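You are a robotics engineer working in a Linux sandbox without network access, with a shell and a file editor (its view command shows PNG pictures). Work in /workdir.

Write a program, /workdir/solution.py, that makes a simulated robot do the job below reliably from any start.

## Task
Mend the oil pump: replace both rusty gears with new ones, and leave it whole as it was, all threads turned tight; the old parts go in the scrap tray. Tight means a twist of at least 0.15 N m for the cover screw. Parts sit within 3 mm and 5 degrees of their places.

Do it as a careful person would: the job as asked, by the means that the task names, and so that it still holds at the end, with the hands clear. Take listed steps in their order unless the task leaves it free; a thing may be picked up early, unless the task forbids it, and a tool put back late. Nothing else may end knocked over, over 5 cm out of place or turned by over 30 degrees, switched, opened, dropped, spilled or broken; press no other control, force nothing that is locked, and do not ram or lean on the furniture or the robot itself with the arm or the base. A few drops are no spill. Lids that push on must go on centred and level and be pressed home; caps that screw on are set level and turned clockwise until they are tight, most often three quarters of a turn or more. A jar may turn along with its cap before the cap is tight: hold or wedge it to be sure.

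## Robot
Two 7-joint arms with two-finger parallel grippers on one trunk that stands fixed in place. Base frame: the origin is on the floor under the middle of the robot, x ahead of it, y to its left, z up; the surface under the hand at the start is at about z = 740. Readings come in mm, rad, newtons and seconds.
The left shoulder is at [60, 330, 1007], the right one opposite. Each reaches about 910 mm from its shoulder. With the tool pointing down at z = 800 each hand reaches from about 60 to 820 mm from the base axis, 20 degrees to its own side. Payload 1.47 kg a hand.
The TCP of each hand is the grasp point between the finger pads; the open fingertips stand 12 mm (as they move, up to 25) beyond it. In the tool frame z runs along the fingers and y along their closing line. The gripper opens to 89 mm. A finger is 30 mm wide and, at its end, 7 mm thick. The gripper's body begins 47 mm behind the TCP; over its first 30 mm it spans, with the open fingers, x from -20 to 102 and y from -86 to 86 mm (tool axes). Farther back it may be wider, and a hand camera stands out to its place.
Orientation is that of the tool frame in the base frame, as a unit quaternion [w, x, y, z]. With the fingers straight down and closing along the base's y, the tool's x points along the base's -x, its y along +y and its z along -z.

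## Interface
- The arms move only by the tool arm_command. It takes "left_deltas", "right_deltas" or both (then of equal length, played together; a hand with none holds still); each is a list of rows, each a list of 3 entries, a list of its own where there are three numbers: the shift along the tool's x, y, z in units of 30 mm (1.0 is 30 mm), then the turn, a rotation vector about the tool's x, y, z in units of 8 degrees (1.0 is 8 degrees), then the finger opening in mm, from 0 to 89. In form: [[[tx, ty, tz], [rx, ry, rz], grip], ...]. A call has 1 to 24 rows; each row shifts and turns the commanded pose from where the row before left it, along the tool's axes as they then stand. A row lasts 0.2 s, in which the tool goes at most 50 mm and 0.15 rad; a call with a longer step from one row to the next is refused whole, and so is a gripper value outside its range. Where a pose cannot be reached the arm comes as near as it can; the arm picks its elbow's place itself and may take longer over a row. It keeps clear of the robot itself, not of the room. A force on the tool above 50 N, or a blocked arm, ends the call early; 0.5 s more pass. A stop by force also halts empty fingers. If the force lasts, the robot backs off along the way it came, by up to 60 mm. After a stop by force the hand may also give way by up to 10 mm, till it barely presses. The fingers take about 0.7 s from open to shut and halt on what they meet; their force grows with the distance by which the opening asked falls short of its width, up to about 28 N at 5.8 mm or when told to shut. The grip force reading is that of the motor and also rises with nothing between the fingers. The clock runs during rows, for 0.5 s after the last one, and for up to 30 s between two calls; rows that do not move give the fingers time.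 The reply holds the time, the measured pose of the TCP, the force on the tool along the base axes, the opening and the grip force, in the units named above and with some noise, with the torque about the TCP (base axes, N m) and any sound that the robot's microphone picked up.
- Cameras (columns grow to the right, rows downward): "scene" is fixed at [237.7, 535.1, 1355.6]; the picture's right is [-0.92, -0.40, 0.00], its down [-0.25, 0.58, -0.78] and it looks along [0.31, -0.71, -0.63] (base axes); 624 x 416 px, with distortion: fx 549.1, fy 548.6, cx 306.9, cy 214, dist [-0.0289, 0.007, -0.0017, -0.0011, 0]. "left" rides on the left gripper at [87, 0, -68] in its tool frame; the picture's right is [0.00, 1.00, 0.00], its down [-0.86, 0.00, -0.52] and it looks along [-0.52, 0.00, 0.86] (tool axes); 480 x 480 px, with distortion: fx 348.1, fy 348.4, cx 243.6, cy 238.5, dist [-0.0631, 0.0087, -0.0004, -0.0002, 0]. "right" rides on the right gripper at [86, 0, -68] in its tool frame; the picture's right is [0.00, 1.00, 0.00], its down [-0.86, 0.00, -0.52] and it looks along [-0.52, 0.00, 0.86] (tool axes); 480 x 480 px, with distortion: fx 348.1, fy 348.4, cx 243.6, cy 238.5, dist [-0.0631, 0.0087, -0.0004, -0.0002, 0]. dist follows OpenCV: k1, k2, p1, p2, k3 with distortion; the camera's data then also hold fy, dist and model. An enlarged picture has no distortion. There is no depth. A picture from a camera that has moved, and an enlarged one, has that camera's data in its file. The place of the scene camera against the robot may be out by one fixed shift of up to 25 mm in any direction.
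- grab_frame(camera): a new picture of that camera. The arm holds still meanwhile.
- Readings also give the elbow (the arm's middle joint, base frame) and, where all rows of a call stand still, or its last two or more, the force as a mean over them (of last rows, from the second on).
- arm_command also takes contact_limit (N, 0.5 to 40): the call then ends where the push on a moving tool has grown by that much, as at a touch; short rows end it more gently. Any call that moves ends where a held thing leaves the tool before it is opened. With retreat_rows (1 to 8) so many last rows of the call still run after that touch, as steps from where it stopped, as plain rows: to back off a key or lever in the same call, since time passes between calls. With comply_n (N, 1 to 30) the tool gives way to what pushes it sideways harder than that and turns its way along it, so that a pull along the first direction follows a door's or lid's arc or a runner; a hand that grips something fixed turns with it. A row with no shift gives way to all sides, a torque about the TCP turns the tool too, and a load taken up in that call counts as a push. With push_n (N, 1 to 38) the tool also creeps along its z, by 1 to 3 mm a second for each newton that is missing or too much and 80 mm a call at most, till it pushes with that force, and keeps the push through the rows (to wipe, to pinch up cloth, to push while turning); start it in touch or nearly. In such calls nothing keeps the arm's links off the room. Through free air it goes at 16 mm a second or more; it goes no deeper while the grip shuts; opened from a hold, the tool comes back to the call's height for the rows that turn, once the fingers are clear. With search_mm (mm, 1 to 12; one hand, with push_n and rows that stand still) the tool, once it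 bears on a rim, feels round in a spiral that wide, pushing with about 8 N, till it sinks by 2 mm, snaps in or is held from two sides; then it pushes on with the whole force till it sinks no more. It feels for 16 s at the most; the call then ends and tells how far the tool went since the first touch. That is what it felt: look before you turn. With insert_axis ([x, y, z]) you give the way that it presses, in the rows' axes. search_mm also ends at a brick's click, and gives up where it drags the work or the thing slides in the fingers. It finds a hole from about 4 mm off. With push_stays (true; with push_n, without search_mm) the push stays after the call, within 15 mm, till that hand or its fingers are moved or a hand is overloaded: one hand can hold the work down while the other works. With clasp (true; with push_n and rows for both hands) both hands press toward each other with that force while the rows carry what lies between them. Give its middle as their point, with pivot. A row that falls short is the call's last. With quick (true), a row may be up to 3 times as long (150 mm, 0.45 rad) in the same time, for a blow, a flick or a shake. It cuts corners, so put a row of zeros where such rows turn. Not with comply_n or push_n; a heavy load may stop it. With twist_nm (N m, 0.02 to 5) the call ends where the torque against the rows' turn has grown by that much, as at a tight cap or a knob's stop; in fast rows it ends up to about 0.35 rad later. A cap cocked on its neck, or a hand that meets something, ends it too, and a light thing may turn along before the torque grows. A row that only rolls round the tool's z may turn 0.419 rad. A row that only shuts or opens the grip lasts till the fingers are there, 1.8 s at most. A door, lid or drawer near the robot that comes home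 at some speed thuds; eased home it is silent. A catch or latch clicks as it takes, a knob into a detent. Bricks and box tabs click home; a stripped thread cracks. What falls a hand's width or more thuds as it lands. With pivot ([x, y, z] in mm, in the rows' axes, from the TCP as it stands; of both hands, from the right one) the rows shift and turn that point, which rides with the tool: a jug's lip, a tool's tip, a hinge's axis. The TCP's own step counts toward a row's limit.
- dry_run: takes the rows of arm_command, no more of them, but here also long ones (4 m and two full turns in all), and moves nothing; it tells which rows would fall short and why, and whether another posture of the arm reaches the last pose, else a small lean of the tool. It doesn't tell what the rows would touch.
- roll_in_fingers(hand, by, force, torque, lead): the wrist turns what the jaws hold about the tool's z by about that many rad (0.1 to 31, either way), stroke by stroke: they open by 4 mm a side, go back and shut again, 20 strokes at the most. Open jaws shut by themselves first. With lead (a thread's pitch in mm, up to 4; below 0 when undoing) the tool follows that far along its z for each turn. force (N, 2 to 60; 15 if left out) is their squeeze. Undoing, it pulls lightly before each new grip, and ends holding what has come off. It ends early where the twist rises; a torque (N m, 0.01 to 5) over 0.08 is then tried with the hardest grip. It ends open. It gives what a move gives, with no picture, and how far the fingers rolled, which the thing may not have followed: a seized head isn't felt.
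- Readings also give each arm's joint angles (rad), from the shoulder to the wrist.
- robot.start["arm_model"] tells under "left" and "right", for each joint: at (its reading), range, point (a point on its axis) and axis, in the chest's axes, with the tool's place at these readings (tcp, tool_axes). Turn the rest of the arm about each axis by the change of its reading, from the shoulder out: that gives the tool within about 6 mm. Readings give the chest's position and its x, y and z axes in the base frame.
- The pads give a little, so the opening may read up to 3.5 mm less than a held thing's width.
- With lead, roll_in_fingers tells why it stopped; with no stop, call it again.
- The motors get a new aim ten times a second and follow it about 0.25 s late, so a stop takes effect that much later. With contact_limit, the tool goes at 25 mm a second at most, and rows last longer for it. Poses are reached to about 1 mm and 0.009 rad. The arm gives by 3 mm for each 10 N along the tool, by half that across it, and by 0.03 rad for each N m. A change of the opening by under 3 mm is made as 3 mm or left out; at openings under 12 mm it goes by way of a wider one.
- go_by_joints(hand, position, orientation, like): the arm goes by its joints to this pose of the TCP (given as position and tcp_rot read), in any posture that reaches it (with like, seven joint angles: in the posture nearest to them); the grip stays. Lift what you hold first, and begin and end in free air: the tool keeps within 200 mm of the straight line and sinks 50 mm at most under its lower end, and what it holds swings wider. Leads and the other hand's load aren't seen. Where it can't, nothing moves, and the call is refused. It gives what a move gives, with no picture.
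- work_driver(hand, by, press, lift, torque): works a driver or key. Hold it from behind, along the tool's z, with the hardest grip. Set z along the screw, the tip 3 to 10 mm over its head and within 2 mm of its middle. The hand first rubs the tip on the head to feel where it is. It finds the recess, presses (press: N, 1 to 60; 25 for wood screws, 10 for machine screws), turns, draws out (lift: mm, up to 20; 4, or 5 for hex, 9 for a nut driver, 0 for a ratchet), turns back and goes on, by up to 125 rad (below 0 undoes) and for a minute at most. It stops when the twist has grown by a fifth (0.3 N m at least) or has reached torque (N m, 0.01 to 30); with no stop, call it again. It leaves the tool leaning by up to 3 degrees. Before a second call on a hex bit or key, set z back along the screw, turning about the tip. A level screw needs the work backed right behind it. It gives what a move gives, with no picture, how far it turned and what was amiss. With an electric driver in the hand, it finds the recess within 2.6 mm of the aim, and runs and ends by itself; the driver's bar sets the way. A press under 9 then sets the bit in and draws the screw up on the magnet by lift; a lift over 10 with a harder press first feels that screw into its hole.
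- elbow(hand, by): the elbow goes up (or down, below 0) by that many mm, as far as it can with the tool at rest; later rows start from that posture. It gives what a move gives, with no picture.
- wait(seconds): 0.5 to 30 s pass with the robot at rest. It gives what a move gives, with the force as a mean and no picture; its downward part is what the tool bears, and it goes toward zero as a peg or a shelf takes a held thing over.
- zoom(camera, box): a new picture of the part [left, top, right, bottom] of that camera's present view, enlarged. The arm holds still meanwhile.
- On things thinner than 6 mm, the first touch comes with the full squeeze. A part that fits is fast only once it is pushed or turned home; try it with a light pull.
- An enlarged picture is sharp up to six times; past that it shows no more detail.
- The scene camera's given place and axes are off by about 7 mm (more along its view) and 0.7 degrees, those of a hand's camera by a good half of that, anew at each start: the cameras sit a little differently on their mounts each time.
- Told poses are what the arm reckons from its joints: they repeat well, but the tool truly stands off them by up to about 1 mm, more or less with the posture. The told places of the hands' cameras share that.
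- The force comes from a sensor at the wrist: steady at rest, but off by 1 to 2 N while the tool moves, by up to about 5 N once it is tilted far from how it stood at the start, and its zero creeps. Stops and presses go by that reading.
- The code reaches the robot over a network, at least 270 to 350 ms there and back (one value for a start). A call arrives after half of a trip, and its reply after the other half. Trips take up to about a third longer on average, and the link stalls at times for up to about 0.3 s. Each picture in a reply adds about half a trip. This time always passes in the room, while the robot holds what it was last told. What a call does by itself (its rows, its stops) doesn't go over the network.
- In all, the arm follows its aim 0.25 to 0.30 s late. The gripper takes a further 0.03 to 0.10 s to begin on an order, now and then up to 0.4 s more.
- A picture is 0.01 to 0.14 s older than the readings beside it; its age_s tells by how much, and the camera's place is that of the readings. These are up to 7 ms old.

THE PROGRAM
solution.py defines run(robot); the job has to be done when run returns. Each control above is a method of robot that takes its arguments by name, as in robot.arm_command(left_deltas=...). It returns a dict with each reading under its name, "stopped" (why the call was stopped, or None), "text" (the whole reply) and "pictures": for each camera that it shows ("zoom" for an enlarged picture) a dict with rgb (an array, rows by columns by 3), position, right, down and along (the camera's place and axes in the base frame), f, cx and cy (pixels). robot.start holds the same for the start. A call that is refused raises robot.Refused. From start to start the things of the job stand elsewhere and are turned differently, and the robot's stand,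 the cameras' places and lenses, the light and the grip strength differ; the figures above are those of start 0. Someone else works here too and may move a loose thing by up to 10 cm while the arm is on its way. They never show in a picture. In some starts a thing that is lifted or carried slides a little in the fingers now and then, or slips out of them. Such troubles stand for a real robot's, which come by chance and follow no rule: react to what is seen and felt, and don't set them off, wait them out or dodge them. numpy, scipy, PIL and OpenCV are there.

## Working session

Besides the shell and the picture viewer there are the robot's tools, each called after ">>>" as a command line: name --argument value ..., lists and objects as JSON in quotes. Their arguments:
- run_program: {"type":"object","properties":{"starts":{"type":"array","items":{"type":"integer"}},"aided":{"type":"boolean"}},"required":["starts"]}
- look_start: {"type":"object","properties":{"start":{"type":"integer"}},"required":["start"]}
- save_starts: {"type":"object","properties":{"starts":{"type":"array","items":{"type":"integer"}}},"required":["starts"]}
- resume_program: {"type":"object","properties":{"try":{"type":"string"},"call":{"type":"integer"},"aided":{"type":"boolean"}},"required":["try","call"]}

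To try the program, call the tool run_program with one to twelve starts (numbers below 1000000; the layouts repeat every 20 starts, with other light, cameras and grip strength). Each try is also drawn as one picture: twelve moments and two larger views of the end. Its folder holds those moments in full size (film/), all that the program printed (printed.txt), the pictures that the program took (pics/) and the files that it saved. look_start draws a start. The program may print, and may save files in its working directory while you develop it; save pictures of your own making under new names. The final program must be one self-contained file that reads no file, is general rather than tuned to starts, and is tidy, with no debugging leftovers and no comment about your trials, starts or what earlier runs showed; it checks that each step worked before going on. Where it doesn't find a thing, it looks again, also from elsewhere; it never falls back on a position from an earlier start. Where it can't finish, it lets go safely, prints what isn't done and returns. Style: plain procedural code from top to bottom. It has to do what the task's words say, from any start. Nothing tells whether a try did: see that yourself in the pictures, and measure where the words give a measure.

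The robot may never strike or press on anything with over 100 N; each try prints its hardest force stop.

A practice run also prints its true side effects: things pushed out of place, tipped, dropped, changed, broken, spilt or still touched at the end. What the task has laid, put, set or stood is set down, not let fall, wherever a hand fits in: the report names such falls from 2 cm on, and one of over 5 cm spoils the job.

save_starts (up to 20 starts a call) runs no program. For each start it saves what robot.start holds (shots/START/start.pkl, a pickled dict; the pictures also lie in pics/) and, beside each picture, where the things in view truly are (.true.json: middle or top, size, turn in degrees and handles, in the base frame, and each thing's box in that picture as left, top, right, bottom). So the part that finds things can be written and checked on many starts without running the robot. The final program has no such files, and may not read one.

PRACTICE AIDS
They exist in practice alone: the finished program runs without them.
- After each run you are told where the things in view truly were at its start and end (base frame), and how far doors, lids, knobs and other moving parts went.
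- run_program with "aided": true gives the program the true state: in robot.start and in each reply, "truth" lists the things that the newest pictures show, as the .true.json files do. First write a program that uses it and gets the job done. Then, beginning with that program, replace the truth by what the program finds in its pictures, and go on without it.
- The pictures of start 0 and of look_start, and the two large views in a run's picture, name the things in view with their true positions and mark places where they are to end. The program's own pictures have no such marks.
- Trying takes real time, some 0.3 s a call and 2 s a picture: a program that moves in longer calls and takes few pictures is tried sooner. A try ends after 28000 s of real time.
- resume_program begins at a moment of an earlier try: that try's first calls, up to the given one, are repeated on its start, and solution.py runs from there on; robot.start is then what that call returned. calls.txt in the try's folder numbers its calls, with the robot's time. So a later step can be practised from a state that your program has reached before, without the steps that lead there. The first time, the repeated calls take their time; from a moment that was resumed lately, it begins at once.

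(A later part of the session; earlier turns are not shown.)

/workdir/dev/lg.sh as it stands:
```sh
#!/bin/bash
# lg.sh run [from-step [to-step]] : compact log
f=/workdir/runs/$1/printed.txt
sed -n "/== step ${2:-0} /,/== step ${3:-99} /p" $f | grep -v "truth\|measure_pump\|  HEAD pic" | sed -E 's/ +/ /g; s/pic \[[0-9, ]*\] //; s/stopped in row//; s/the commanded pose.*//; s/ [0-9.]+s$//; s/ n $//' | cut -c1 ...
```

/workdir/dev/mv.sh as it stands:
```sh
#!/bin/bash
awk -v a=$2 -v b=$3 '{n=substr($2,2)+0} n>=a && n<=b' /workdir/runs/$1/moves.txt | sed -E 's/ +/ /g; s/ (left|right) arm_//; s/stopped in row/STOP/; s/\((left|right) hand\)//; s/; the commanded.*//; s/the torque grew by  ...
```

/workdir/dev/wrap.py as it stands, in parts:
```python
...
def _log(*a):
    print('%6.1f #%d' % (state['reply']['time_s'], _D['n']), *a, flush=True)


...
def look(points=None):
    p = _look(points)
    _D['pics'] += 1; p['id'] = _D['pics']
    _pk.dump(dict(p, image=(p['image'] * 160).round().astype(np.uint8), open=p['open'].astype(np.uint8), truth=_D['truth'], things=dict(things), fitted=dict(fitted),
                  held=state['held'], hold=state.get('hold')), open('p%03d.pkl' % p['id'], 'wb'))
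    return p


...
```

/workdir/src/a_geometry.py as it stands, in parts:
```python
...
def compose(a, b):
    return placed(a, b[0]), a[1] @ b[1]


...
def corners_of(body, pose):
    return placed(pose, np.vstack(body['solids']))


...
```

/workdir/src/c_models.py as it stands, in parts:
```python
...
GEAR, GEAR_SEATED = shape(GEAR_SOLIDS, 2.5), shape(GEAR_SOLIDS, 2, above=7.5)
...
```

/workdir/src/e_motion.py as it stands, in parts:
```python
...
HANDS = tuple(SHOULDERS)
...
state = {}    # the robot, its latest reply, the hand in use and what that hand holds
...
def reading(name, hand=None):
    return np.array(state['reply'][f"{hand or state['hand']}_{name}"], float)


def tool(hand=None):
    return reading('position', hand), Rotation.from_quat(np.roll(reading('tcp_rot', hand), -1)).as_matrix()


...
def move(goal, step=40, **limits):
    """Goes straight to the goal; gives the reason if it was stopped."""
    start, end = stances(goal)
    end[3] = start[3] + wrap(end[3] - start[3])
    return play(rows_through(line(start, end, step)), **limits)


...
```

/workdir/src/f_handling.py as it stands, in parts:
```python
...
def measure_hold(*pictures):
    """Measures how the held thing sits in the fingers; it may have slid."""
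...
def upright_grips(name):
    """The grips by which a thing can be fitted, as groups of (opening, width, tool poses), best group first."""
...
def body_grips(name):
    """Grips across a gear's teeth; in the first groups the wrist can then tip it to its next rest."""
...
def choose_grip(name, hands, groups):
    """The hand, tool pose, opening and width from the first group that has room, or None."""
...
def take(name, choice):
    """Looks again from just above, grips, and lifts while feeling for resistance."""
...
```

```bash
cd /workdir && cat src/a_geometry.py src/c_models.py src/d_finding.py
```

```text
import functools

import cv2
import numpy as np
from scipy import ndimage
from scipy.optimize import least_squares
from scipy.spatial import ConvexHull
from scipy.spatial.transform import Rotation

TABLE = 740.0
UP = np.array([0.0, 0.0, 1.0])


# ---------------------------------------------------------------- geometry

def turn(axis, degrees):
    """Rotation matrix about 'x', 'y' or 'z'."""
    return Rotation.from_euler(axis, degrees, degrees=True).as_matrix()


def spin(vector):
    """Rotation matrix of a rotation vector in degrees."""
    return Rotation.from_rotvec(vector, degrees=True).as_matrix()


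def spin_of(matrix):
    return Rotation.from_matrix(matrix).as_rotvec(degrees=True)


def wrap(angle, period=360.0):
    return (angle + period / 2) % period - period / 2


def heading(vector):
    return np.degrees(np.arctan2(vector[1], vector[0]))


def length(vector):
    return float(np.linalg.norm(vector))


def at_height(point, z):
    return np.array([point[0], point[1], z], float)


def flat_pose(x, y, z, yaw):
    """A pose is a pair of position and rotation matrix."""
    return np.array([x, y, z], float), turn('z', yaw)


def placed(pose, points):
    return np.asarray(points, float) @ pose[1].T + pose[0]


def local(pose, points):
    return (np.asarray(points, float) - pose[0]) @ pose[1]


def compose(a, b):
    return placed(a, b[0]), a[1] @ b[1]


def relative(a, b):
    return local(a, b[0]), a[1].T @ b[1]


def inverse(pose):
    return -pose[0] @ pose[1], pose[1].T


def raised(pose, height):
    return pose[0] + UP * height, pose[1]


def tilt_of(pose):
    return np.degrees(np.arccos(np.clip(pose[1][2, 2], -1, 1)))


def yaw_of(pose):
    return heading(pose[1][:, 0])


# ---------------------------------------------------------------- shapes

def circle(radius, x=0.0, y=0.0, corners=24):
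    angles = np.arange(corners) * 2 * np.pi / corners
    return np.c_[x + radius * np.cos(angles), y + radius * np.sin(angles)]


def mirrored(*quarter):
    return np.array([(x * i, y * j) for x, y in quarter for i in (1, -1) for j in (1, -1)], float)


def box(xs, ys, zs):
    return np.array([(x, y, z) for x in xs for y in ys for z in zs], float)


def prism(outline, low, high):
    return np.vstack([np.c_[outline, np.full(len(outline), z)] for z in (low, high)])


def lathe(*rings, x=0.0):
    """A round solid from its (radius, height) rings."""
    return np.vstack([np.c_[circle(radius, x), np.full(24, z)] for radius, z in rings])


def bore(radius, x, z):
    """A flat lens that stands for the rim of a hole."""
    return np.vstack([lathe((radius, z + 0.05), x=x), [x, 0, z + 0.6], [x, 0, z - 0.6]])


def shape(solids, spacing, above=-np.inf):
    """Convex solids, with their face planes and with sample points along their edges."""
    planes, samples = [], []
    for corners in solids:
        hull = ConvexHull(corners)
        planes.append(np.unique(hull.equations.round(5), axis=0))
        for face, others in enumerate(hull.neighbors):
            for k, other in enumerate(others):
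                first, second = hull.equations[face, :3], hull.equations[other, :3]
                if other < face or first @ second > 0.9999:
                    continue
                a, b = corners[np.delete(hull.simplices[face], k)]
                count = int(np.ceil(length(b - a) / spacing))
                points = [a + (b - a) * (i + 0.5) / count for i in range(count)]
                samples += [[point, (b - a) / count, first, second] for point in points if point[2] > above]
    points, steps, first, second = np.array(samples).transpose(1, 0, 2)
    return dict(solids=solids, planes=planes, points=points, steps=steps, first=first, second=second)


def corners_of(body, pose):
    return placed(pose, np.vstack(body['solids']))


def distances(body, pose, points):
    """From each point to the body; too small rather than too large, and below zero inside."""
    points = local(pose, points)
    return np.min([(points @ planes[:, :3].T + planes[:, 3]).max(1) for planes in body['planes']], axis=0)


def gap(one, other):
    """The distance between two pairs of body and pose."""
    return min(distances(*a, placed(b[1], b[0]['points'])).min() for a, b in ((one, other), (other, one)))


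def seen_edges(body, pose, eye):
    """Indices of the edge samples that show from the eye, as outline or as a sharp crease."""
    eye = local(pose, eye)
    rays = eye - body['points']
    first, second = (body['first'] * rays).sum(1) > 0, (body['second'] * rays).sum(1) > 0
    sharp = (body['first'] * body['second']).sum(1) < 0.75
    index = np.flatnonzero((first != second) | (first & second & sharp))
    starts = body['points'][index]
    clear = np.ones(len(index), bool)
    for planes in body['planes']:
        near, far = starts @ planes[:, :3].T + planes[:, 3] + 0.02, planes[:, :3] @ eye + planes[:, 3]
        crossing = near / np.where(near == far, 1e-9, near - far)
        enters = np.where(far < near, crossing, 0).max(1).clip(0)
        leaves = np.where(far >= near, crossing, 1).min(1)
        clear &= enters >= leaves
    return index[clear]


# ---------------------------------------------------------------- the things of the job (mm)

SCREW_SPAN, SEAT_SPAN, PITCH = 44.5, 15.0, 1.25
HOUSING_TOP, PLATE_TOP, COVER_TOP = 56.0, 62.0, 78.0
HEAD_TOP, SOCKET_DEPTH, THREAD_LENGTH = 86.6, 5.6, 7.5
GEAR_SEAT, KEY_DEPTH = 48.0, 5.5
OUTLINE = mirrored((26, 26.8), (33, 25), (53.5, 7), (55.1, 0))
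BASE = [prism(mirrored((80, 55)), 0, 10), prism(circle(10, 0, 34.5), -39.5, 39.5)[:, [0, 2, 1]]]
BASE += [prism(circle(4.9, x, y, 6), 10, 16.5) for x, y in mirrored((69, 44))]
SIDES = (-1, 1)


def boss(z):
    return np.vstack([prism(mirrored((23.6, 6.2), (21, 9.2)), z, z + 11.5), prism(mirrored((21, 6.4)), z, z + 15)])


PUMP_COVERED = shape(BASE + [prism(OUTLINE, 10, COVER_TOP), prism(mirrored((21, 6.4)), COVER_TOP, 93)], 3)
PUMP_SHUT = shape(PUMP_COVERED['solids'] + [prism(circle(6.4, side * SCREW_SPAN), COVER_TOP, 86) for side in SIDES], 3)
PUMP_PLATED = shape(BASE + [prism(OUTLINE, 10, PLATE_TOP)] + [bore(5.2, side * SCREW_SPAN, PLATE_TOP) for side in SIDES]
                    + [lathe((6, PLATE_TOP), (6, 71), (5, 72), x=side * SEAT_SPAN) for side in SIDES], 3)
PUMP_OPEN = shape(BASE + [prism(OUTLINE, 10, HOUSING_TOP)] + [bore(radius, side * x, HOUSING_TOP) for side in SIDES
                                                              for radius, x in ((4.2, SCREW_SPAN), (19.6, SEAT_SPAN))], 3)
PLATE = shape([prism(OUTLINE, 0, 6)] + [bore(radius, side * x, 6) for side in SIDES
                                        for radius, x in ((5.2, SCREW_SPAN), (7, SEAT_SPAN))], 3)
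COVER = shape([prism(OUTLINE, 0, 16), boss(16)], 3)
HEAD = shape([lathe((6.58, -8), (6.58, -0.45), (6.15, 0)), bore(3.75, 0, 0)], 1.5)

TOOTH = np.vstack([prism(np.array([(r, side * half) for r, half in rim for side in SIDES]), low, high) for rim, low, high in (
    (((10.5, 1.2), (14.5, 1.3), (17.9, 0.45)), -12.2, 7), (((10.5, 1.1), (14.5, 1.15), (17.35, 0.25)), -13.5, 8.5))])
GEAR_SOLIDS = [TOOTH @ turn('z', 36 * k).T for k in range(10)]
GEAR_SOLIDS += [lathe((11, -13.5), (11, 8.5)), lathe((5, -24.5), (6, -23.5), (6, 23.5), (5, 24.5))]
GEAR, GEAR_SEATED = shape(GEAR_SOLIDS, 2.5), shape(GEAR_SOLIDS, 2, above=7.5)
GEAR_RESTS = (0, 44, 90, 125, 180)

KEY_HANDLE = np.vstack([prism(mirrored((8, 3.05), (3.5, 8)), -27.2, 27.2), prism(mirrored((4, 3)), -31.9, 31.9)])
KEY_SHAFT = np.vstack([prism(circle(3.43, corners=6), 1.2, 70), prism(circle(2.2, corners=6), 0, 70)])
KEY = shape([KEY_HANDLE[:, ::-1] + [0, 0, 76.3], KEY_SHAFT], 2)
KEY_BLOCK = shape([prism(mirrored((30, 30)), 0, 39.5)], 3)
GEAR_BLOCK = shape([prism(mirrored((55, 50)), 0, 30)], 4)
TRAY = shape([box((-60, 60), (-55, 55), (0, 4))] + [box((side * 56, side * 60), (-55, 55), (0, 30)) for side in SIDES]
             + [box((-60, 60), (side * 51, side * 55), (0, 30)) for side in SIDES], 4)
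LEAFLET = shape([(sheet - [0, 0, 66]) @ turn('y', 30).T + [0, 0, 57] for sheet in (
    box((0, 1), (-85, 335), (0, 141)), box((-0.1, 0), (-68.5, 68.5), (19, 113)), box((-0.1, 0), (76, 229), (8, 141)))], 6)


BODIES = {'cover': COVER, 'plate': PLATE, 'gear': GEAR, 'key': KEY, 'key block': KEY_BLOCK, 'tray': TRAY}
BULKS = {kind: shape(solids, 10) for kind, solids in {
    'pump': BASE + [prism(OUTLINE, 10, HOUSING_TOP)],
    'cover': COVER['solids'] + [prism(circle(6.5, side * SCREW_SPAN, corners=8), -16, 40) for side in SIDES],
    'plate': PLATE['solids'][:1],
    'gear': [prism(circle(18.3, corners=12), -13.5, 8.5), prism(circle(6.2, corners=8), -24.5, 24.5)],
    'key': KEY['solids'], 'key block': KEY_BLOCK['solids'], 'gear block': GEAR_BLOCK['solids'], 'tray': TRAY['solids'],
    'leaflet': [np.array([(x, y, z) for x, z in ((-35, 0), (118, 266), (162, 0)) for y in (-87, 337)], float)]}.items()}


def fingertip(opening):
    """How far the fingers reach beyond the TCP."""
    return np.interp(opening, (0, 25, 40, 55, 70, 89), (24.8, 25.4, 24.2, 22.2, 18.7, 12.4))


def hand_solids(opening):
    """The gripper in its tool frame: fingertips, fingers and knuckles, then body, camera and wrist."""
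    tip = fingertip(opening)
    solids = []
    for side in SIDES:
        inner = side * opening / 2
        solids += [box((-15, 15), (inner, inner + side * 7), (tip - 8, tip)),
                   box((-15, 15), (inner, inner + side * 14), (tip - 40, tip - 8)),
                   box((-19, 19), (inner + side * 3, inner + side * 40), (-47, tip - 38))]
    return solids + [box((-22, 104), (-45, 45), (-100, -47)), box((-22, 40), (-86, 86), (-100, -47)),
                     box((-78, 60), (-55, 55), (-200, -110)), prism(circle(115, corners=8), -310, -205)]


@functools.cache
def hand_bulk(opening):
    return shape(hand_solids(opening), 12)


# ---------------------------------------------------------------- finding things in pictures

def without(picture, solids, margin=0):
    """The picture with the parts that these solids cover left out."""
    shown = picture['open'].copy()
    for corners in solids:
        outline = cv2.convexHull(to_pixels(picture, corners).round().astype(np.int32))
        cv2.fillConvexPoly(shown, outline, 0)
        cv2.polylines(shown, [outline], True, 0, 2 * margin + 1)
    return dict(picture, open=shown)


def tints(picture):
    """Log ratios of red to green and of green to blue, counted from the bench's own colour."""
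    image = np.log(cv2.GaussianBlur(picture['image'], (0, 0), 1) + 0.02)
    ratios = image[..., :2] - image[..., 1:]
    light = image[..., 1] * picture['open'] - 9 * (1 - picture['open'])
    return ratios - np.median(ratios[light > np.percentile(light, 60)], axis=0)


def colour_cue(low, high):
    return lambda picture: ((tints(picture) > low) & (tints(picture) < high)).all(2).astype(np.float32)


def metal_cue(picture):
    """How crowded with crisp edges the picture is."""
    grey = cv2.GaussianBlur(picture['image'].mean(2), (0, 0), 0.6)
    crisp = abs(grey - cv2.GaussianBlur(grey, (0, 0), 1.5)) / np.median(grey[picture['open'] > 0])
    return (crisp / 0.06).clip(0, 1) ** 2


def likely_places(pictures, cue, grid, radius, count):
    """The points of a level grid where most views show the cue, strongest first."""
    radius /= length(grid[1, 0] - grid[0, 0])
    total, views = 0, 0
    for picture in pictures:
        pixels = to_pixels(picture, grid)
        shown = sample(picture['open'], pixels)
        total, views = total + shown * sample(cue(picture), pixels), views + shown
    score = ndimage.gaussian_filter(total, radius / 2) / (ndimage.gaussian_filter(views, radius / 2) + 0.5)
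    peaks = np.argwhere((score == ndimage.maximum_filter(score, int(3 * radius))) & (score > 0.03))
    return [grid[i, j] for i, j in sorted(peaks, key=lambda peak: -score[tuple(peak)])[:count]]


def match(body, poses, pictures, reach, step, spreads=(5, 5, 8, 1.5)):
    """Share of edges met and pose, for the best of these poses once slid and fitted."""
    rough = search(body, poses, pictures, reach, step)[0][1]
    return settle(body, rough, pictures, step * np.array([2.5, 1.5, 0.9, 0.5]), spreads)


def showing(pictures, point):
    pixels = [to_pixels(picture, np.array([[point]])) for picture in pictures]
    return [picture for picture, pixel in zip(pictures, pixels) if sample(picture['open'], pixel)[0, 0] > 0.5]


BLUE = colour_cue((-0.5, -0.6), (-0.06, -0.15))
RED = colour_cue((0.3, -0.4), (1.5, 0.1))
WOOD = colour_cue((0.07, 0.05), (0.3, 0.4))
LOOKS = {
    'pump': (PUMP_SHUT, BLUE, 10, 70, range(-180, 0, 10)),
    'tray': (TRAY, RED, 10, 55, range(-180, 0, 6)),
    'gear block': (GEAR_BLOCK, WOOD, 30, 50, range(-180, 0, 6)),
    'key block': (KEY_BLOCK, WOOD, 35, 28, range(-135, -45, 9)),
    'leaflet': (LEAFLET, BLUE, 57, 45, range(-36, 37, 4))}


def discover(name, pictures, middle):
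    """Tries a thing's shape wherever the pictures show its colour round the middle; gives the best share and pose."""
    body, cue, height, radius, yaws = LOOKS[name]
    best = 0, None
    for point in likely_places(pictures, cue, ground(at_height(middle, TABLE + height), 420, 4), radius, 5):
        views = showing(pictures, point)
        for reach in (45, 10) if views else ():
            share, pose = match(body, [flat_pose(*point[:2], TABLE, yaw) for yaw in yaws], views, reach, 2.5)
            point = pose[0]
            best = max(best, (share, pose), key=lambda found: found[0])
    return best


def resting_gear(point, tilt, yaw, roll=18):
    """A gear that rests at this point with its long stub tilted from the vertical."""
    rotation = turn('z', yaw) @ turn('y', tilt) @ turn('z', roll)
    return point - UP * (np.vstack(GEAR_SOLIDS) @ rotation[2]).min(), rotation


def match_gear(pictures, point, reach):
    """Tries all the ways in which a gear can rest near the point."""
    found = []
    for tilt, roll in [(tilt, 18) for tilt in GEAR_RESTS] + [(90, 0)]:
        yaws = range(0, 360, 10) if tilt % 180 else range(0, 36, 6)
        found.append(match(GEAR, [resting_gear(point, tilt, yaw, roll) for yaw in yaws], pictures, reach, 0.8, (3, 3, 6, 1.5, 2, 2)))
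    return max(found, key=lambda result: result[0])
```

```bash
cd /workdir && W=200 dev/lg.sh 030_start55 5 7 | head -80; ls runs/030_start55 | head -80
```

```text
 105.2 #51 == step 5 find_new_gear ('new gear 2',) real 141
 117.0 #57 match_gear GEAR share 0.77 [746.1, -223.7, 764.1] yaw 18.3 tilt 0.3 n [(0, 0.77), (44, 0.26), (92, 0.21), (123, 0.16), (180, 0.62), (90, 0.21)]
 117.0 #57 == step 6 stand_new_gear ('new gear 1',) real 160
 124.7 #60 measure_loose new gear 1 GEAR share 0.72 [740.6, -100.6, 757.2] yaw -177.5 tilt 90.3 n
 131.6 #63 take new gear 1 by right opening 46 w 34.0 lean 8 hold [-3.9 0. 17.4]
 136.8 #64 SOUND heard: thud
 136.8 #64 STOP  16 (right hand): the held thing left the tool; 
Setback: the new gear 1 has left the fingers.
 142.3 #65 SOUND heard: thud
 160.5 #78 match_gear GEAR share 0.16 [405.3, 143.4, 759.2] yaw 126.8 tilt 89.3 n [(0, 0.08), (44, 0.08), (90, 0.14), (120, 0.12), (179, 0.09), (89, 0.16)]
 172.8 #84 match_gear GEAR share 0.15 [415.5, -4.4, 760.1] yaw -4.8 tilt 87.1 n [(2, 0.12), (44, 0.11), (91, 0.12), (125, 0.1), (179, 0.12), (87, 0.15)]
 186.0 #90 match_gear GEAR share 0.14 [405.2, 204.0, 758.4] yaw 121.1 tilt 89.5 n [(2, 0.09), (45, 0.08), (90, 0.13), (120, 0.11), (180, 0.09), (89, 0.14)]
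Setback: the new gear 1 is not to be seen.
 207.7 #102 match_gear GEAR share 0.12 [405.4, 46.2, 764.5] yaw 42.6 tilt 0.8 n [(1, 0.12), (44, 0.08), (91, 0.11), (126, 0.08), (179, 0.1), (94, 0.11)]
 219.0 #108 match_gear GEAR share 0.14 [389.3, 140.5, 754.8] yaw 178.1 tilt 89.4 n [(1, 0.09), (42, 0.08), (89, 0.14), (124, 0.1), (179, 0.08), (90, 0.14)]
 230.5 #114 match_gear GEAR share 0.12 [405.4, 201.7, 759.9] yaw -17.8 tilt 90.3 n [(2, 0.08), (46, 0.07), (90, 0.11), (125, 0.09), (179, 0.08), (90, 0.12)]
Setback: the new gear 1 is not to be seen.
 252.0 #126 match_gear GEAR share 0.11 [425.7, 39.3, 760.5] yaw 145.5 tilt 119.9 n [(1, 0.11), (44, 0.11), (89, 0.09), (120, 0.11), (179, 0.1), (88, 0.1)]
 270.8 #134 match_gear GEAR share 0.13 [403.9, 319.6, 757.5] yaw -0.5 tilt 90.0 n [(3, 0.06), (43, 0.08), (90, 0.13), (125, 0.09), (179, 0.06), (92, 0.1)]
 282.9 #140 match_gear GEAR share 0.16 [411.4, 164.0, 758.0] yaw 27.6 tilt 90.1 n [(1, 0.1), (43, 0.1), (90, 0.1), (125, 0.08), (179, 0.08), (90, 0.16)]
Setback: the new gear 1 is not to be seen.
 306.7 #153 match_gear GEAR share 0.08 [535.1, 27.0, 764.8] yaw 48.6 tilt 1.5 n [(2, 0.08), (44, 0.08), (90, 0.07), (126, 0.08), (179, 0.07), (90, 0.05)]
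 320.8 #161 match_gear GEAR share 0.12 [384.9, -86.4, 763.7] yaw 18.8 tilt 3.4 n [(3, 0.12), (44, 0.1), (90, 0.1), (125, 0.09), (179, 0.1), (91, 0.08)]
 333.4 #168 match_gear GEAR share 0.13 [387.6, -145.8, 757.1] yaw -173.0 tilt 93.0 n [(3, 0.12), (45, 0.12), (93, 0.13), (125, 0.11), (179, 0.09), (89, 0.09)]
Setback: the new gear 1 is not to be seen.
 355.6 #180 match_gear GEAR share 0.11 [412.8, 7.3, 759.4] yaw 179.8 tilt 90.0 n [(0, 0.11), (44, 0.1), (90, 0.11), (124, 0.09), (179, 0.09), (90, 0.09)]
 367.0 #186 match_gear GEAR share 0.12 [384.2, -93.4, 764.2] yaw 19.5 tilt 1.7 n [(2, 0.12), (44, 0.11), (86, 0.07), (125, 0.12), (178, 0.1), (90, 0.09)]
 377.8 #192 match_gear GEAR share 0.09 [535.1, 33.1, 758.6] yaw -107.8 tilt 123.8 n [(1, 0.08), (44, 0.07), (90, 0.07), (124, 0.09), (180, 0.07), (91, 0.08)]
Setback: the new gear 1 is not to be seen.
 399.2 #204 match_gear GEAR share 0.18 [375.5, -68.6, 754.7] yaw -0.8 tilt 89.9 n [(1, 0.11), (42, 0.12), (90, 0.18), (125, 0.14), (179, 0.09), (90, 0.08)]
 409.8 #210 match_gear GEAR share 0.08 [530.0, 21.7, 758.3] yaw -69.3 tilt 90.8 n [(1, 0.07), (44, 0.07), (90, 0.07), (125, 0.07), (180, 0.07), (91, 0.08)]
 421.0 #216 match_gear GEAR share 0.15 [409.9, 138.6, 757.2] yaw -75.7 tilt 95.0 n [(1, 0.1), (46, 0.1), (95, 0.15), (125, 0.09), (177, 0.09), (88, 0.11)]
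Setback: the new gear 1 is not to be seen.
 421.0 #216 == step 7 clear_hands () real 575
calls.txt
ck_00.pkl
ck_01.pkl
ck_02.pkl
ck_03.pkl
ck_04.pkl
ck_05.pkl
ck_06.pkl
ck_07.pkl
ck_end.pkl
f000_PUMP_SHUT_64.jpg
f003_PUMP_SHUT_72.jpg
f004_PUMP_SHUT_72.jpg
f005_LEAFLET_75.jpg
f006_GEAR_BLOCK_84.jpg
f006_KEY_68.jpg
f006_KEY_BLOCK_75.jpg
f006_LEAFLET_75.jpg
f009_PUMP_SHUT_72.jpg
f010_PUMP_SHUT_72.jpg
f011_TRAY_74.jpg
f012_GEAR_BLOCK_84.jpg
f012_KEY_BLOCK_75.jpg
f012_TRAY_74.jpg
f013_GEAR_75.jpg
f014_GEAR_75.jpg
f015_GEAR_76.jpg
f016_GEAR_76.jpg
f017_GEAR_72.jpg
f020_GEAR_15.jpg
f021_GEAR_15.jpg
f022_GEAR_14.jpg
f023_GEAR_14.jpg
f024_GEAR_14.jpg
f025_GEAR_14.jpg
f028_GEAR_11.jpg
f029_GEAR_11.jpg
f030_GEAR_14.jpg
f031_GEAR_14.jpg
f032_GEAR_12.jpg
f033_GEAR_12.jpg
f036_GEAR_10.jpg
f037_GEAR_10.jpg
f038_GEAR_12.jpg
f039_GEAR_12.jpg
f040_GEAR_16.jpg
f041_GEAR_16.jpg
f044_GEAR_08.jpg
f045_GEAR_08.jpg
f046_GEAR_11.jpg
f047_GEAR_11.jpg
f048_GEAR_13.jpg
f049_GEAR_13.jpg
f052_GEAR_11.jpg
f053_GEAR_11.jpg
f054_GEAR_11.jpg
f055_GEAR_11.jpg
f056_GEAR_09.jpg
f057_GEAR_09.jpg
f060_GEAR_18.jpg
f061_GEAR_18.jpg
f062_GEAR_07.jpg
f063_GEAR_07.jpg
f064_GEAR_14.jpg
f065_GEAR_14.jpg
film
film.png
moves.txt
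p001.pkl
p002.pkl
p003.pkl
p004.pkl
p005.pkl
p006.pkl
p007.pkl
p008.pkl
p009.pkl
p010.pkl
p011.pkl
p012.pkl
```

```bash
cd /workdir && dev/mv.sh 030_start55 57 70 | cut -c1-260; sed -n 55,70p runs/030_start55/calls.txt | cut -c1-250; ls runs/030_start55/film
```

```text
 123.4 #58 rows 12 p [741.7,-100.1,813.6] roll 170.0 lean 8.2 F [0.0,0.0,0.6] T [0.0,0.0,0.01] w 46.1 gf 0 j [31,56,-21,62,19,56,1] bend 54 | | 
 124.7 #59 right wait rows 0 {'seconds': 0.5} p [741.5,-100.0,813.0] roll 170.1 lean 8.1 F [0.2,0.0,0.3] T [0.0,0.03,0.01] w 46.1 gf 0 j [31,56,-21,62,19,56,1] bend 55 | | 
 127.8 #61 rows 8 {'cl': 4} p [741.9,-100.1,775.6] roll 168.8 lean 7.8 F [-0.1,-0.1,0.1] T [0.02,-0.01,0.01] w 46.1 gf 0 j [31,60,-20,61,20,54,2] bend 52 | | 
 129.2 #62 rows 1 p [742.0,-100.0,775.7] roll 168.8 lean 7.8 F [-0.2,-0.3,0.3] T [0.05,-0.02,0.02] w 34.0 gf 28 j [31,60,-20,62,20,54,2] bend 52 | | 
 131.6 #63 rows 1 {'cl': 10} p [742.0,-100.5,812.1] roll 168.9 lean 7.9 F [0.2,-0.2,-1.3] T [0.03,0.02,0.01] w 34.0 gf 28 j [31,57,-21,61,19,57,3] bend 55 | | 
 136.8 #64 rows 16 p [492.7,65.4,805.5] roll 167.1 lean 7.8 F [-0.2,0.2,0.0] T [-0.02,-0.02,0.01] w 0.0 gf 23 j [59,30,-17,108,11,36,5] bend 35 | STOP 16 : the held thing left the tool
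 142.3 #65 rows 21 p [491.0,64.7,1030.4] roll 34.9 lean 0.3 F [-0.3,0.2,0.0] T [-0.01,-0.05,0.02] w 79.6 gf 0 j [73,27,-42,78,17,82,135] bend 80 | | heard: thud
 143.8 #66 right elbo rows 0 {'hand': 'right','by': 250} p [490.9,65.0,1030.7] roll 34.9 lean 0.3 F [-0.3,0.0,0.1] T [0.0,-0.04,0.01] w 79.6 gf 0 j [64,24,-29,78,11,81,138] bend 80 | | right hand out 
 145.1 #67 right wait rows 0 {'seconds': 0.5} p [490.9,64.9,1030.6] roll 34.9 lean 0.3 F [-0.3,-0.1,0.2] T [0.01,-0.05,0.01] w 79.6 gf 0 j [64,24,-29,78,11,81,138] bend 80 | | 
 146.8 #69 right elbo rows 0 {'hand': 'right','by': 250} p [490.9,64.9,1030.6] roll 34.9 lean 0.3 F [-0.3,0.3,0.3] T [-0.05,-0.03,0.01] w 79.6 gf 0 j [64,24,-29,78,11,81,138] bend 80 | | right hand ou
 149.8 #70 rows 10 p [491.7,63.9,1029.7] roll 110.1 lean 0.2 F [-0.6,-0.6,0.1] T [0.08,-0.08,0.01] w 79.6 gf 0 j [55,23,-17,78,7,80,66] bend 80 | | 
55 115.6 s arm_command
56 117.0 s wait
57 117.3 s zoom
58 123.4 s arm_command
59 124.7 s wait
60 125.1 s zoom
61 127.8 s arm_command
62 129.2 s arm_command
63 131.6 s arm_command
64 136.8 s arm_command
65 142.3 s arm_command
66 143.8 s elbow
67 145.1 s wait
68 145.5 s grab_frame
69 146.8 s elbow
70 149.8 s arm_command
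00_0s.png
01_27s.png
02_43s.png
03_70s.png
04_100s.png
05_123s.png
06_159s.png
07_191s.png
08_238s.png
09_297s.png
10_351s.png
11_426s.png
```

View /workdir/runs/030_start55/film.png

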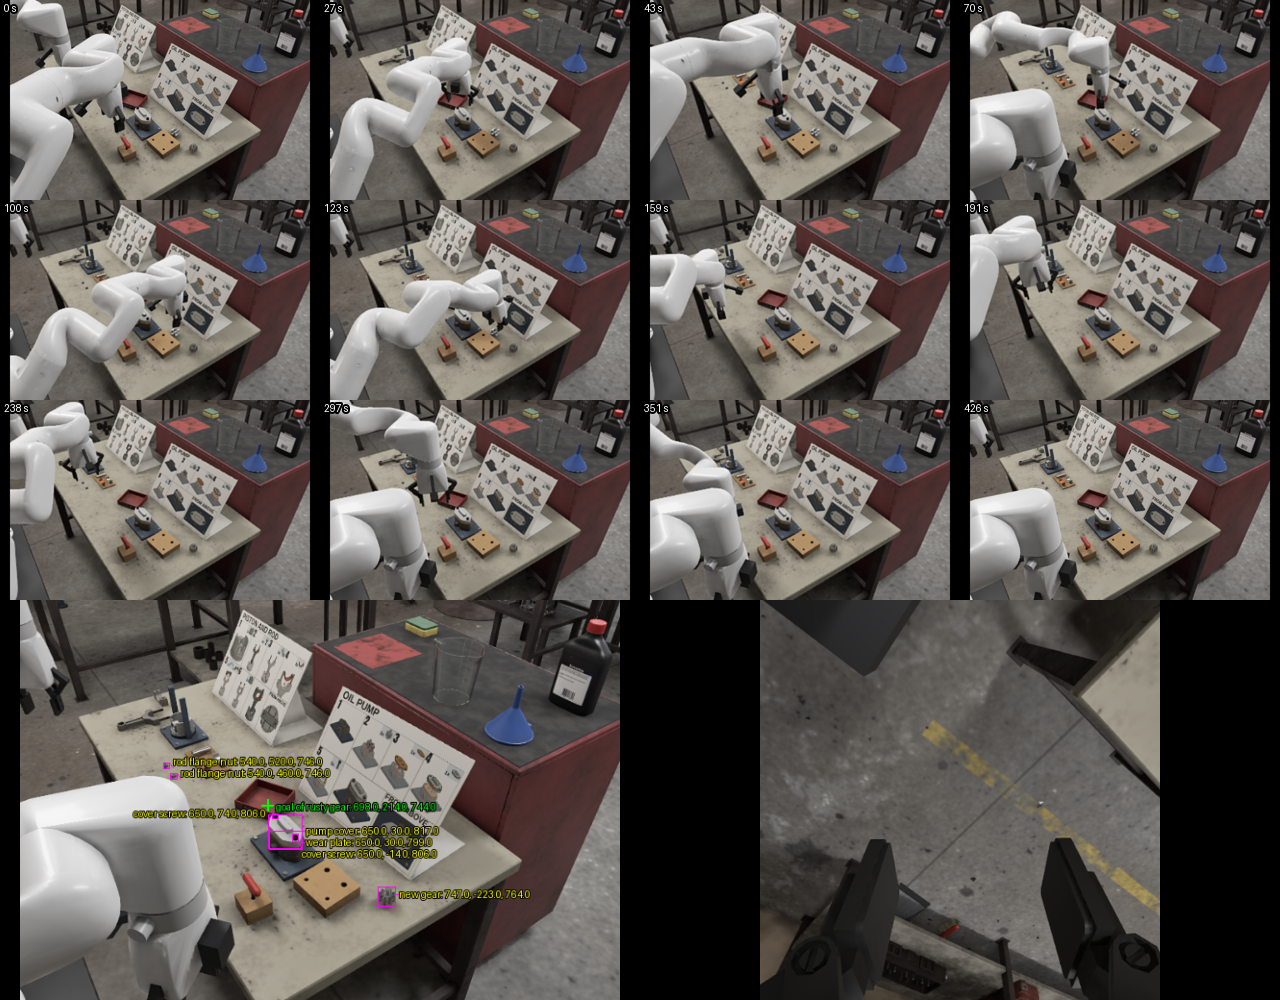

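```bash
cd /workdir && cat dev/wrap.py dev/build.py; ls dev
```

```text
# ================================================================ DEV WRAPPER (not part of the final program)
import pickle as _pk, time as _tm, os as _os, traceback as _tb, base64 as _b64, zlib as _zl
np.set_printoptions(suppress=True, linewidth=220, precision=1)
_D = dict(n=0, pics=0, step=0, t0=_tm.time(), truth=None)
RESUME = None
STOP_AFTER = None
#CONFIG


def _log(*a):
    print('%6.1f #%d' % (state['reply']['time_s'], _D['n']), *a, flush=True)


def _ps(p):
    return '%s yaw %.1f tilt %.1f' % (np.round(p[0], 1).tolist(), yaw_of(p), tilt_of(p))


def _tr(names):
    return [(t['name'], t['centre'], t['yaw'], t['tilt']) for t in _D['truth'] or [] if 'centre' in t and any(n in t['name'] for n in names)]


_call = call
def call(control, **a):
    r = _call(control, **a)
    _D['n'] += 1
    if r.get('truth'): _D['truth'] = r['truth']
    if control in ('arm_command', 'wait', 'elbow'):
        h = state['hand']; rows = a.get(h + '_deltas', [])
        lim = {k: v for k, v in a.items() if not k.endswith('deltas')}
        extra = [l for l in r['text'].split('\n') if not l.startswith(('left_', 'right_', 'chest', 'time_s', 'stopped')) and 'joints allow' not in l]
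        with open('moves.txt', 'a') as f:
            f.write('%6.1f #%d %s %s rows %d %s p %s roll %.1f lean %.1f F %s T %s w %.1f gf %.0f j %s bend %.0f | %s | %s\n' % (
                r['time_s'], _D['n'], h, control[:4], len(rows), lim or '', r[h + '_position'], arm_state(h, tool())[1], 180 - tilt_of(tool()),
                r[h + '_ft_force'], r[h + '_wrist_torque'], r[h + '_width'], r[h + '_gripper_force'], np.degrees(r[h + '_joint angles']).round().astype(int).tolist(), wrist_bend(h, tool()), (r['stopped'] or '')[:110], ' '.join(extra)[:200]))
        if any('sound' in l or 'heard' in l for l in extra): _log('   SOUND', ' '.join(extra)[:200])
        if r['stopped'] and 'as much as was asked' not in r['stopped']: _log('   STOP', r['stopped'][:200])
    return r


def _overlay(p, items):
    im = (p['image'] * 160 * (0.6 + 0.4 * p['open'][..., None])).clip(0, 255).astype(np.uint8)
    im = cv2.resize(im, None, fx=1.5, fy=1.5, interpolation=cv2.INTER_CUBIC)
    for body, pose in items:
        i = seen_edges(body, pose, p['camera'][0])
        a, b = [(to_pixels(p, placed(pose, body['points'][i] + s * body['steps'][i])) + 0.5) * 1.5 - 0.5 for s in (-0.2, 0.2)]
        for q, r in zip(a, b): cv2.line(im, tuple(int(x) for x in q * 16), tuple(int(x) for x in r * 16), (0, 255, 0), 1, cv2.LINE_AA, 4)
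    return im[..., ::-1]


def _dump(tag, body, pose, pictures, share):
    for p in pictures[-2:]:
        cv2.imwrite('f%03d_%s_%02d.jpg' % (p.get('id', 0), tag.replace(' ', ''), share * 100), _overlay(p, [(body, pose)]))


_look = look
def look(points=None):
    p = _look(points)
    _D['pics'] += 1; p['id'] = _D['pics']
    _pk.dump(dict(p, image=(p['image'] * 160).round().astype(np.uint8), open=p['open'].astype(np.uint8), truth=_D['truth'], things=dict(things), fitted=dict(fitted),
                  held=state['held'], hold=state.get('hold')), open('p%03d.pkl' % p['id'], 'wb'))
    return p


def _name(body):
    return next((k for k, v in globals().items() if v is body), '?')


_fit = fit
def fit(body, arrange, spreads, reaches, numbers=None):
    n, s = _fit(body, arrange, spreads, reaches, numbers)
    _D.setdefault('fits', []).append((s, body, *arrange(n), n))
    return n, s


def _spy(name, truths=()):
    f = globals()[name]
    def g(*a, **k):
        outer = _D.get('fits', []); _D['fits'] = []; t = _tm.time()
        try:
            return f(*a, **k)
        finally:
            fits = _D['fits']; _D['fits'] = outer
            if fits:
                s, body, pose, pics, n = max(fits, key=lambda x: x[0]) if name != 'camera_error' else fits[-1]
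                _log('  ', name, a[0] if isinstance(a[0], str) else '', _name(body), 'pic', [p.get('id') for p in pics], 'share %.2f' % s, _ps(pose), 'n', np.round(n, 2).tolist() if name in ('measure_hold', 'camera_error') else '',
                     [(round(tilt_of(x[2])), round(float(x[0]), 2)) for x in fits] if name == 'match_gear' else '', '%.1fs' % (_tm.time() - t))
                if _D['truth']:
                    near = sorted(_tr(['']), key=lambda t: length(np.array(t[1]) - pose[0]))[:2]
                    _log('        truth', near)
                _dump(_name(body), body, pose, pics, s)
    globals()[name] = g


for _n in ('measure_pump', 'measure_hold', 'measure_loose', 'match_gear', 'match_key', 'discover', 'camera_error', 'seated_gear', 'seek', 'sight_screw', 'put_in'):
    _spy(_n)


def _trace(name, show):
    if name not in globals(): return
    f = globals()[name]
    def g(*a, **k):
        r = f(*a, **k)
        _log('  ', name, show(r, *a))
        return r
    globals()[name] = g


_trace('take', lambda r, name, c: '%s by %s opening %d w %.1f lean %.0f hold %s' % (name, c[0], c[2], state['width'], 180 - tilt_of(c[1]), np.round(state['hold'][0], 1)))
_trace('rest_on', lambda r, goal: 'at %s dz %.1f lean %.0f' % (np.round(goal[0]), tool()[0][2] - goal[0][2], 180 - tilt_of(goal)))
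_trace('next_bite', lambda r, *a: '%s %s F %s T %.2f' % (r, np.round(tool()[0], 1), reading('ft_force'), twist_felt()))
_trace('sight_screw', lambda r, *a: 'rise %.1f roll %.0f hold %s' % (r[0], arm_state(state['hand'], r[1])[1], np.round(state['hold'][0], 1)))
_trace('snug', lambda r: '%s T %.2f roll %.0f w %.1f' % (r, twist_felt(), arm_state(state['hand'], tool())[1], reading('width')))
_unwind = unwind
def unwind():
    t, r, w, n = twist_felt(), arm_state(state['hand'], tool())[1], reading('width'), _D['n']; _unwind()
    if n != _D['n']: _log('   unwind from %.2f roll %.1f w %.1f to %.2f roll %.1f calls %d' % (t, r, w, twist_felt(), arm_state(state['hand'], tool())[1], _D['n'] - n))
_press_home = press_home
def press_home(goal, *a):
    n = _D['n']
    try: _press_home(goal, *a)
    finally: _log('   press_home', state['held'], 'calls', _D['n'] - n, 'off', np.round(tool()[0] - goal[0], 1), 'tip', np.round(compose(tool(), state['hold'])[0] - compose(goal, state['hold'])[0], 1), 'lean %.1f' % (180 - tilt_of(goal)), 'F', reading('ft_force'))


def _save(tag):
    keep = {k: v for k, v in state.items() if k not in ('robot', 'first looks', 'reply') and (k != 'overview' or _D['step'] < 6)}
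    _pk.dump((keep, dict(things), dict(fitted), {k: _D[k] for k in ('n', 'pics', 'step')}), open('ck_%s.pkl' % tag, 'wb'))


class _Halt(BaseException): pass


_attempt = attempt
def attempt(step, *a):
    if RESUME and _D['step'] < _D['from']:
        _D['step'] += 1
        return True
    if STOP_AFTER is not None and _D['step'] > STOP_AFTER: raise _Halt()
    _save('%02d' % _D['step'])
    _log('== step', _D['step'], step.__name__, a, 'real %.0f' % (_tm.time() - _D['t0']))
    ok = _attempt(step, *a)
    if not ok and HALT_ON_FAIL: raise _Halt()
    _D['step'] += 1
    return ok


_begin = begin
def begin(robot):
    if not RESUME: return _begin(robot)
    keep, th, ft, d = _pk.loads(_zl.decompress(_b64.b64decode(RESUME)))
    state.update(keep, robot=robot, reply=robot.start); things.update(th); fitted.update(ft)
    _D.update(n=d['n'], pics=d['pics'] + 100); _D['from'] = d['step']
    call('wait', seconds=0.5)
    #PATCH


_run = run
def run(robot):
    try:
        _run(robot)
    except _Halt:
        print('HALT')
    except Exception:
        print(_tb.format_exc())
    _save('end')
    _log('END real %.0f' % (_tm.time() - _D['t0']))
"""build.py final | dev [resume=path/ck.pkl] [stop=N] [halt=0] [patch=code]"""
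import sys, glob, base64, zlib
src = ''.join(open(f).read() for f in sorted(glob.glob('/workdir/src/*.py')))
if sys.argv[1] == 'dev':
    o = dict(a.split('=', 1) for a in sys.argv[2:])
    cfg = 'HALT_ON_FAIL = %s\n' % o.get('halt', '1')
    if 'resume' in o: cfg += 'RESUME = %r\n' % base64.b64encode(zlib.compress(open(o['resume'], 'rb').read())).decode()
    if 'stop' in o: cfg += 'STOP_AFTER = %s\n' % o['stop']
    src += open('/workdir/dev/wrap.py').read().replace('#CONFIG', cfg).replace('#PATCH', o.get('patch', ''))
    if 'exp' in o: src += open(o['exp']).read() + '\ndef _run(robot):\n    begin(robot)\n    state.update(tries=0, failed=[])\n    experiment()\n'
open('/workdir/solution.py', 'w').write(src)
compile(src, 'solution.py', 'exec'); print(len(src.split('\n')), 'lines')
build.py
cal.pkl
cal2.pkl
e1.py
e10.py
e11.py
e12.py
e13.py
e14.py
e2.py
e3.py
e4.py
e5.py
e6.py
e7.py
e8.py
e9.py
lay.py
lg.sh
lib0.py
mont.py
mv.sh
sm.py
stub.py
sub.py
vz.py
wrap.py
x1.py
x5.py
x6.py
x7.py
```

```bash
cd /workdir
cat > dev/x8.py <<'EOF'

def experiment():
    name = 'new gear 1'
    take(name, choose_grip(name, HANDS, upright_grips(name) + body_grips(name)))
    def check():
        measure_hold(look(corners_of(GEAR, compose(tool(), state['hold']))))
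        _log('hold', np.round(state['hold'][0], 1), 'w', reading('width'), tool()[0])
    check()
    start = tool()
    for p in ([742, -100, 880], [660, -45, 880], [575, 10, 880], [492.7, 65.4, 880], [492.7, 65.4, 840], [492.7, 65.4, 806]):
        move((np.array(p, float), start[1]))
        check()
EOF
python3 dev/build.py dev resume=runs/030_start55/ck_06.pkl exp=dev/x8.py
```

```text
1647 lines
```

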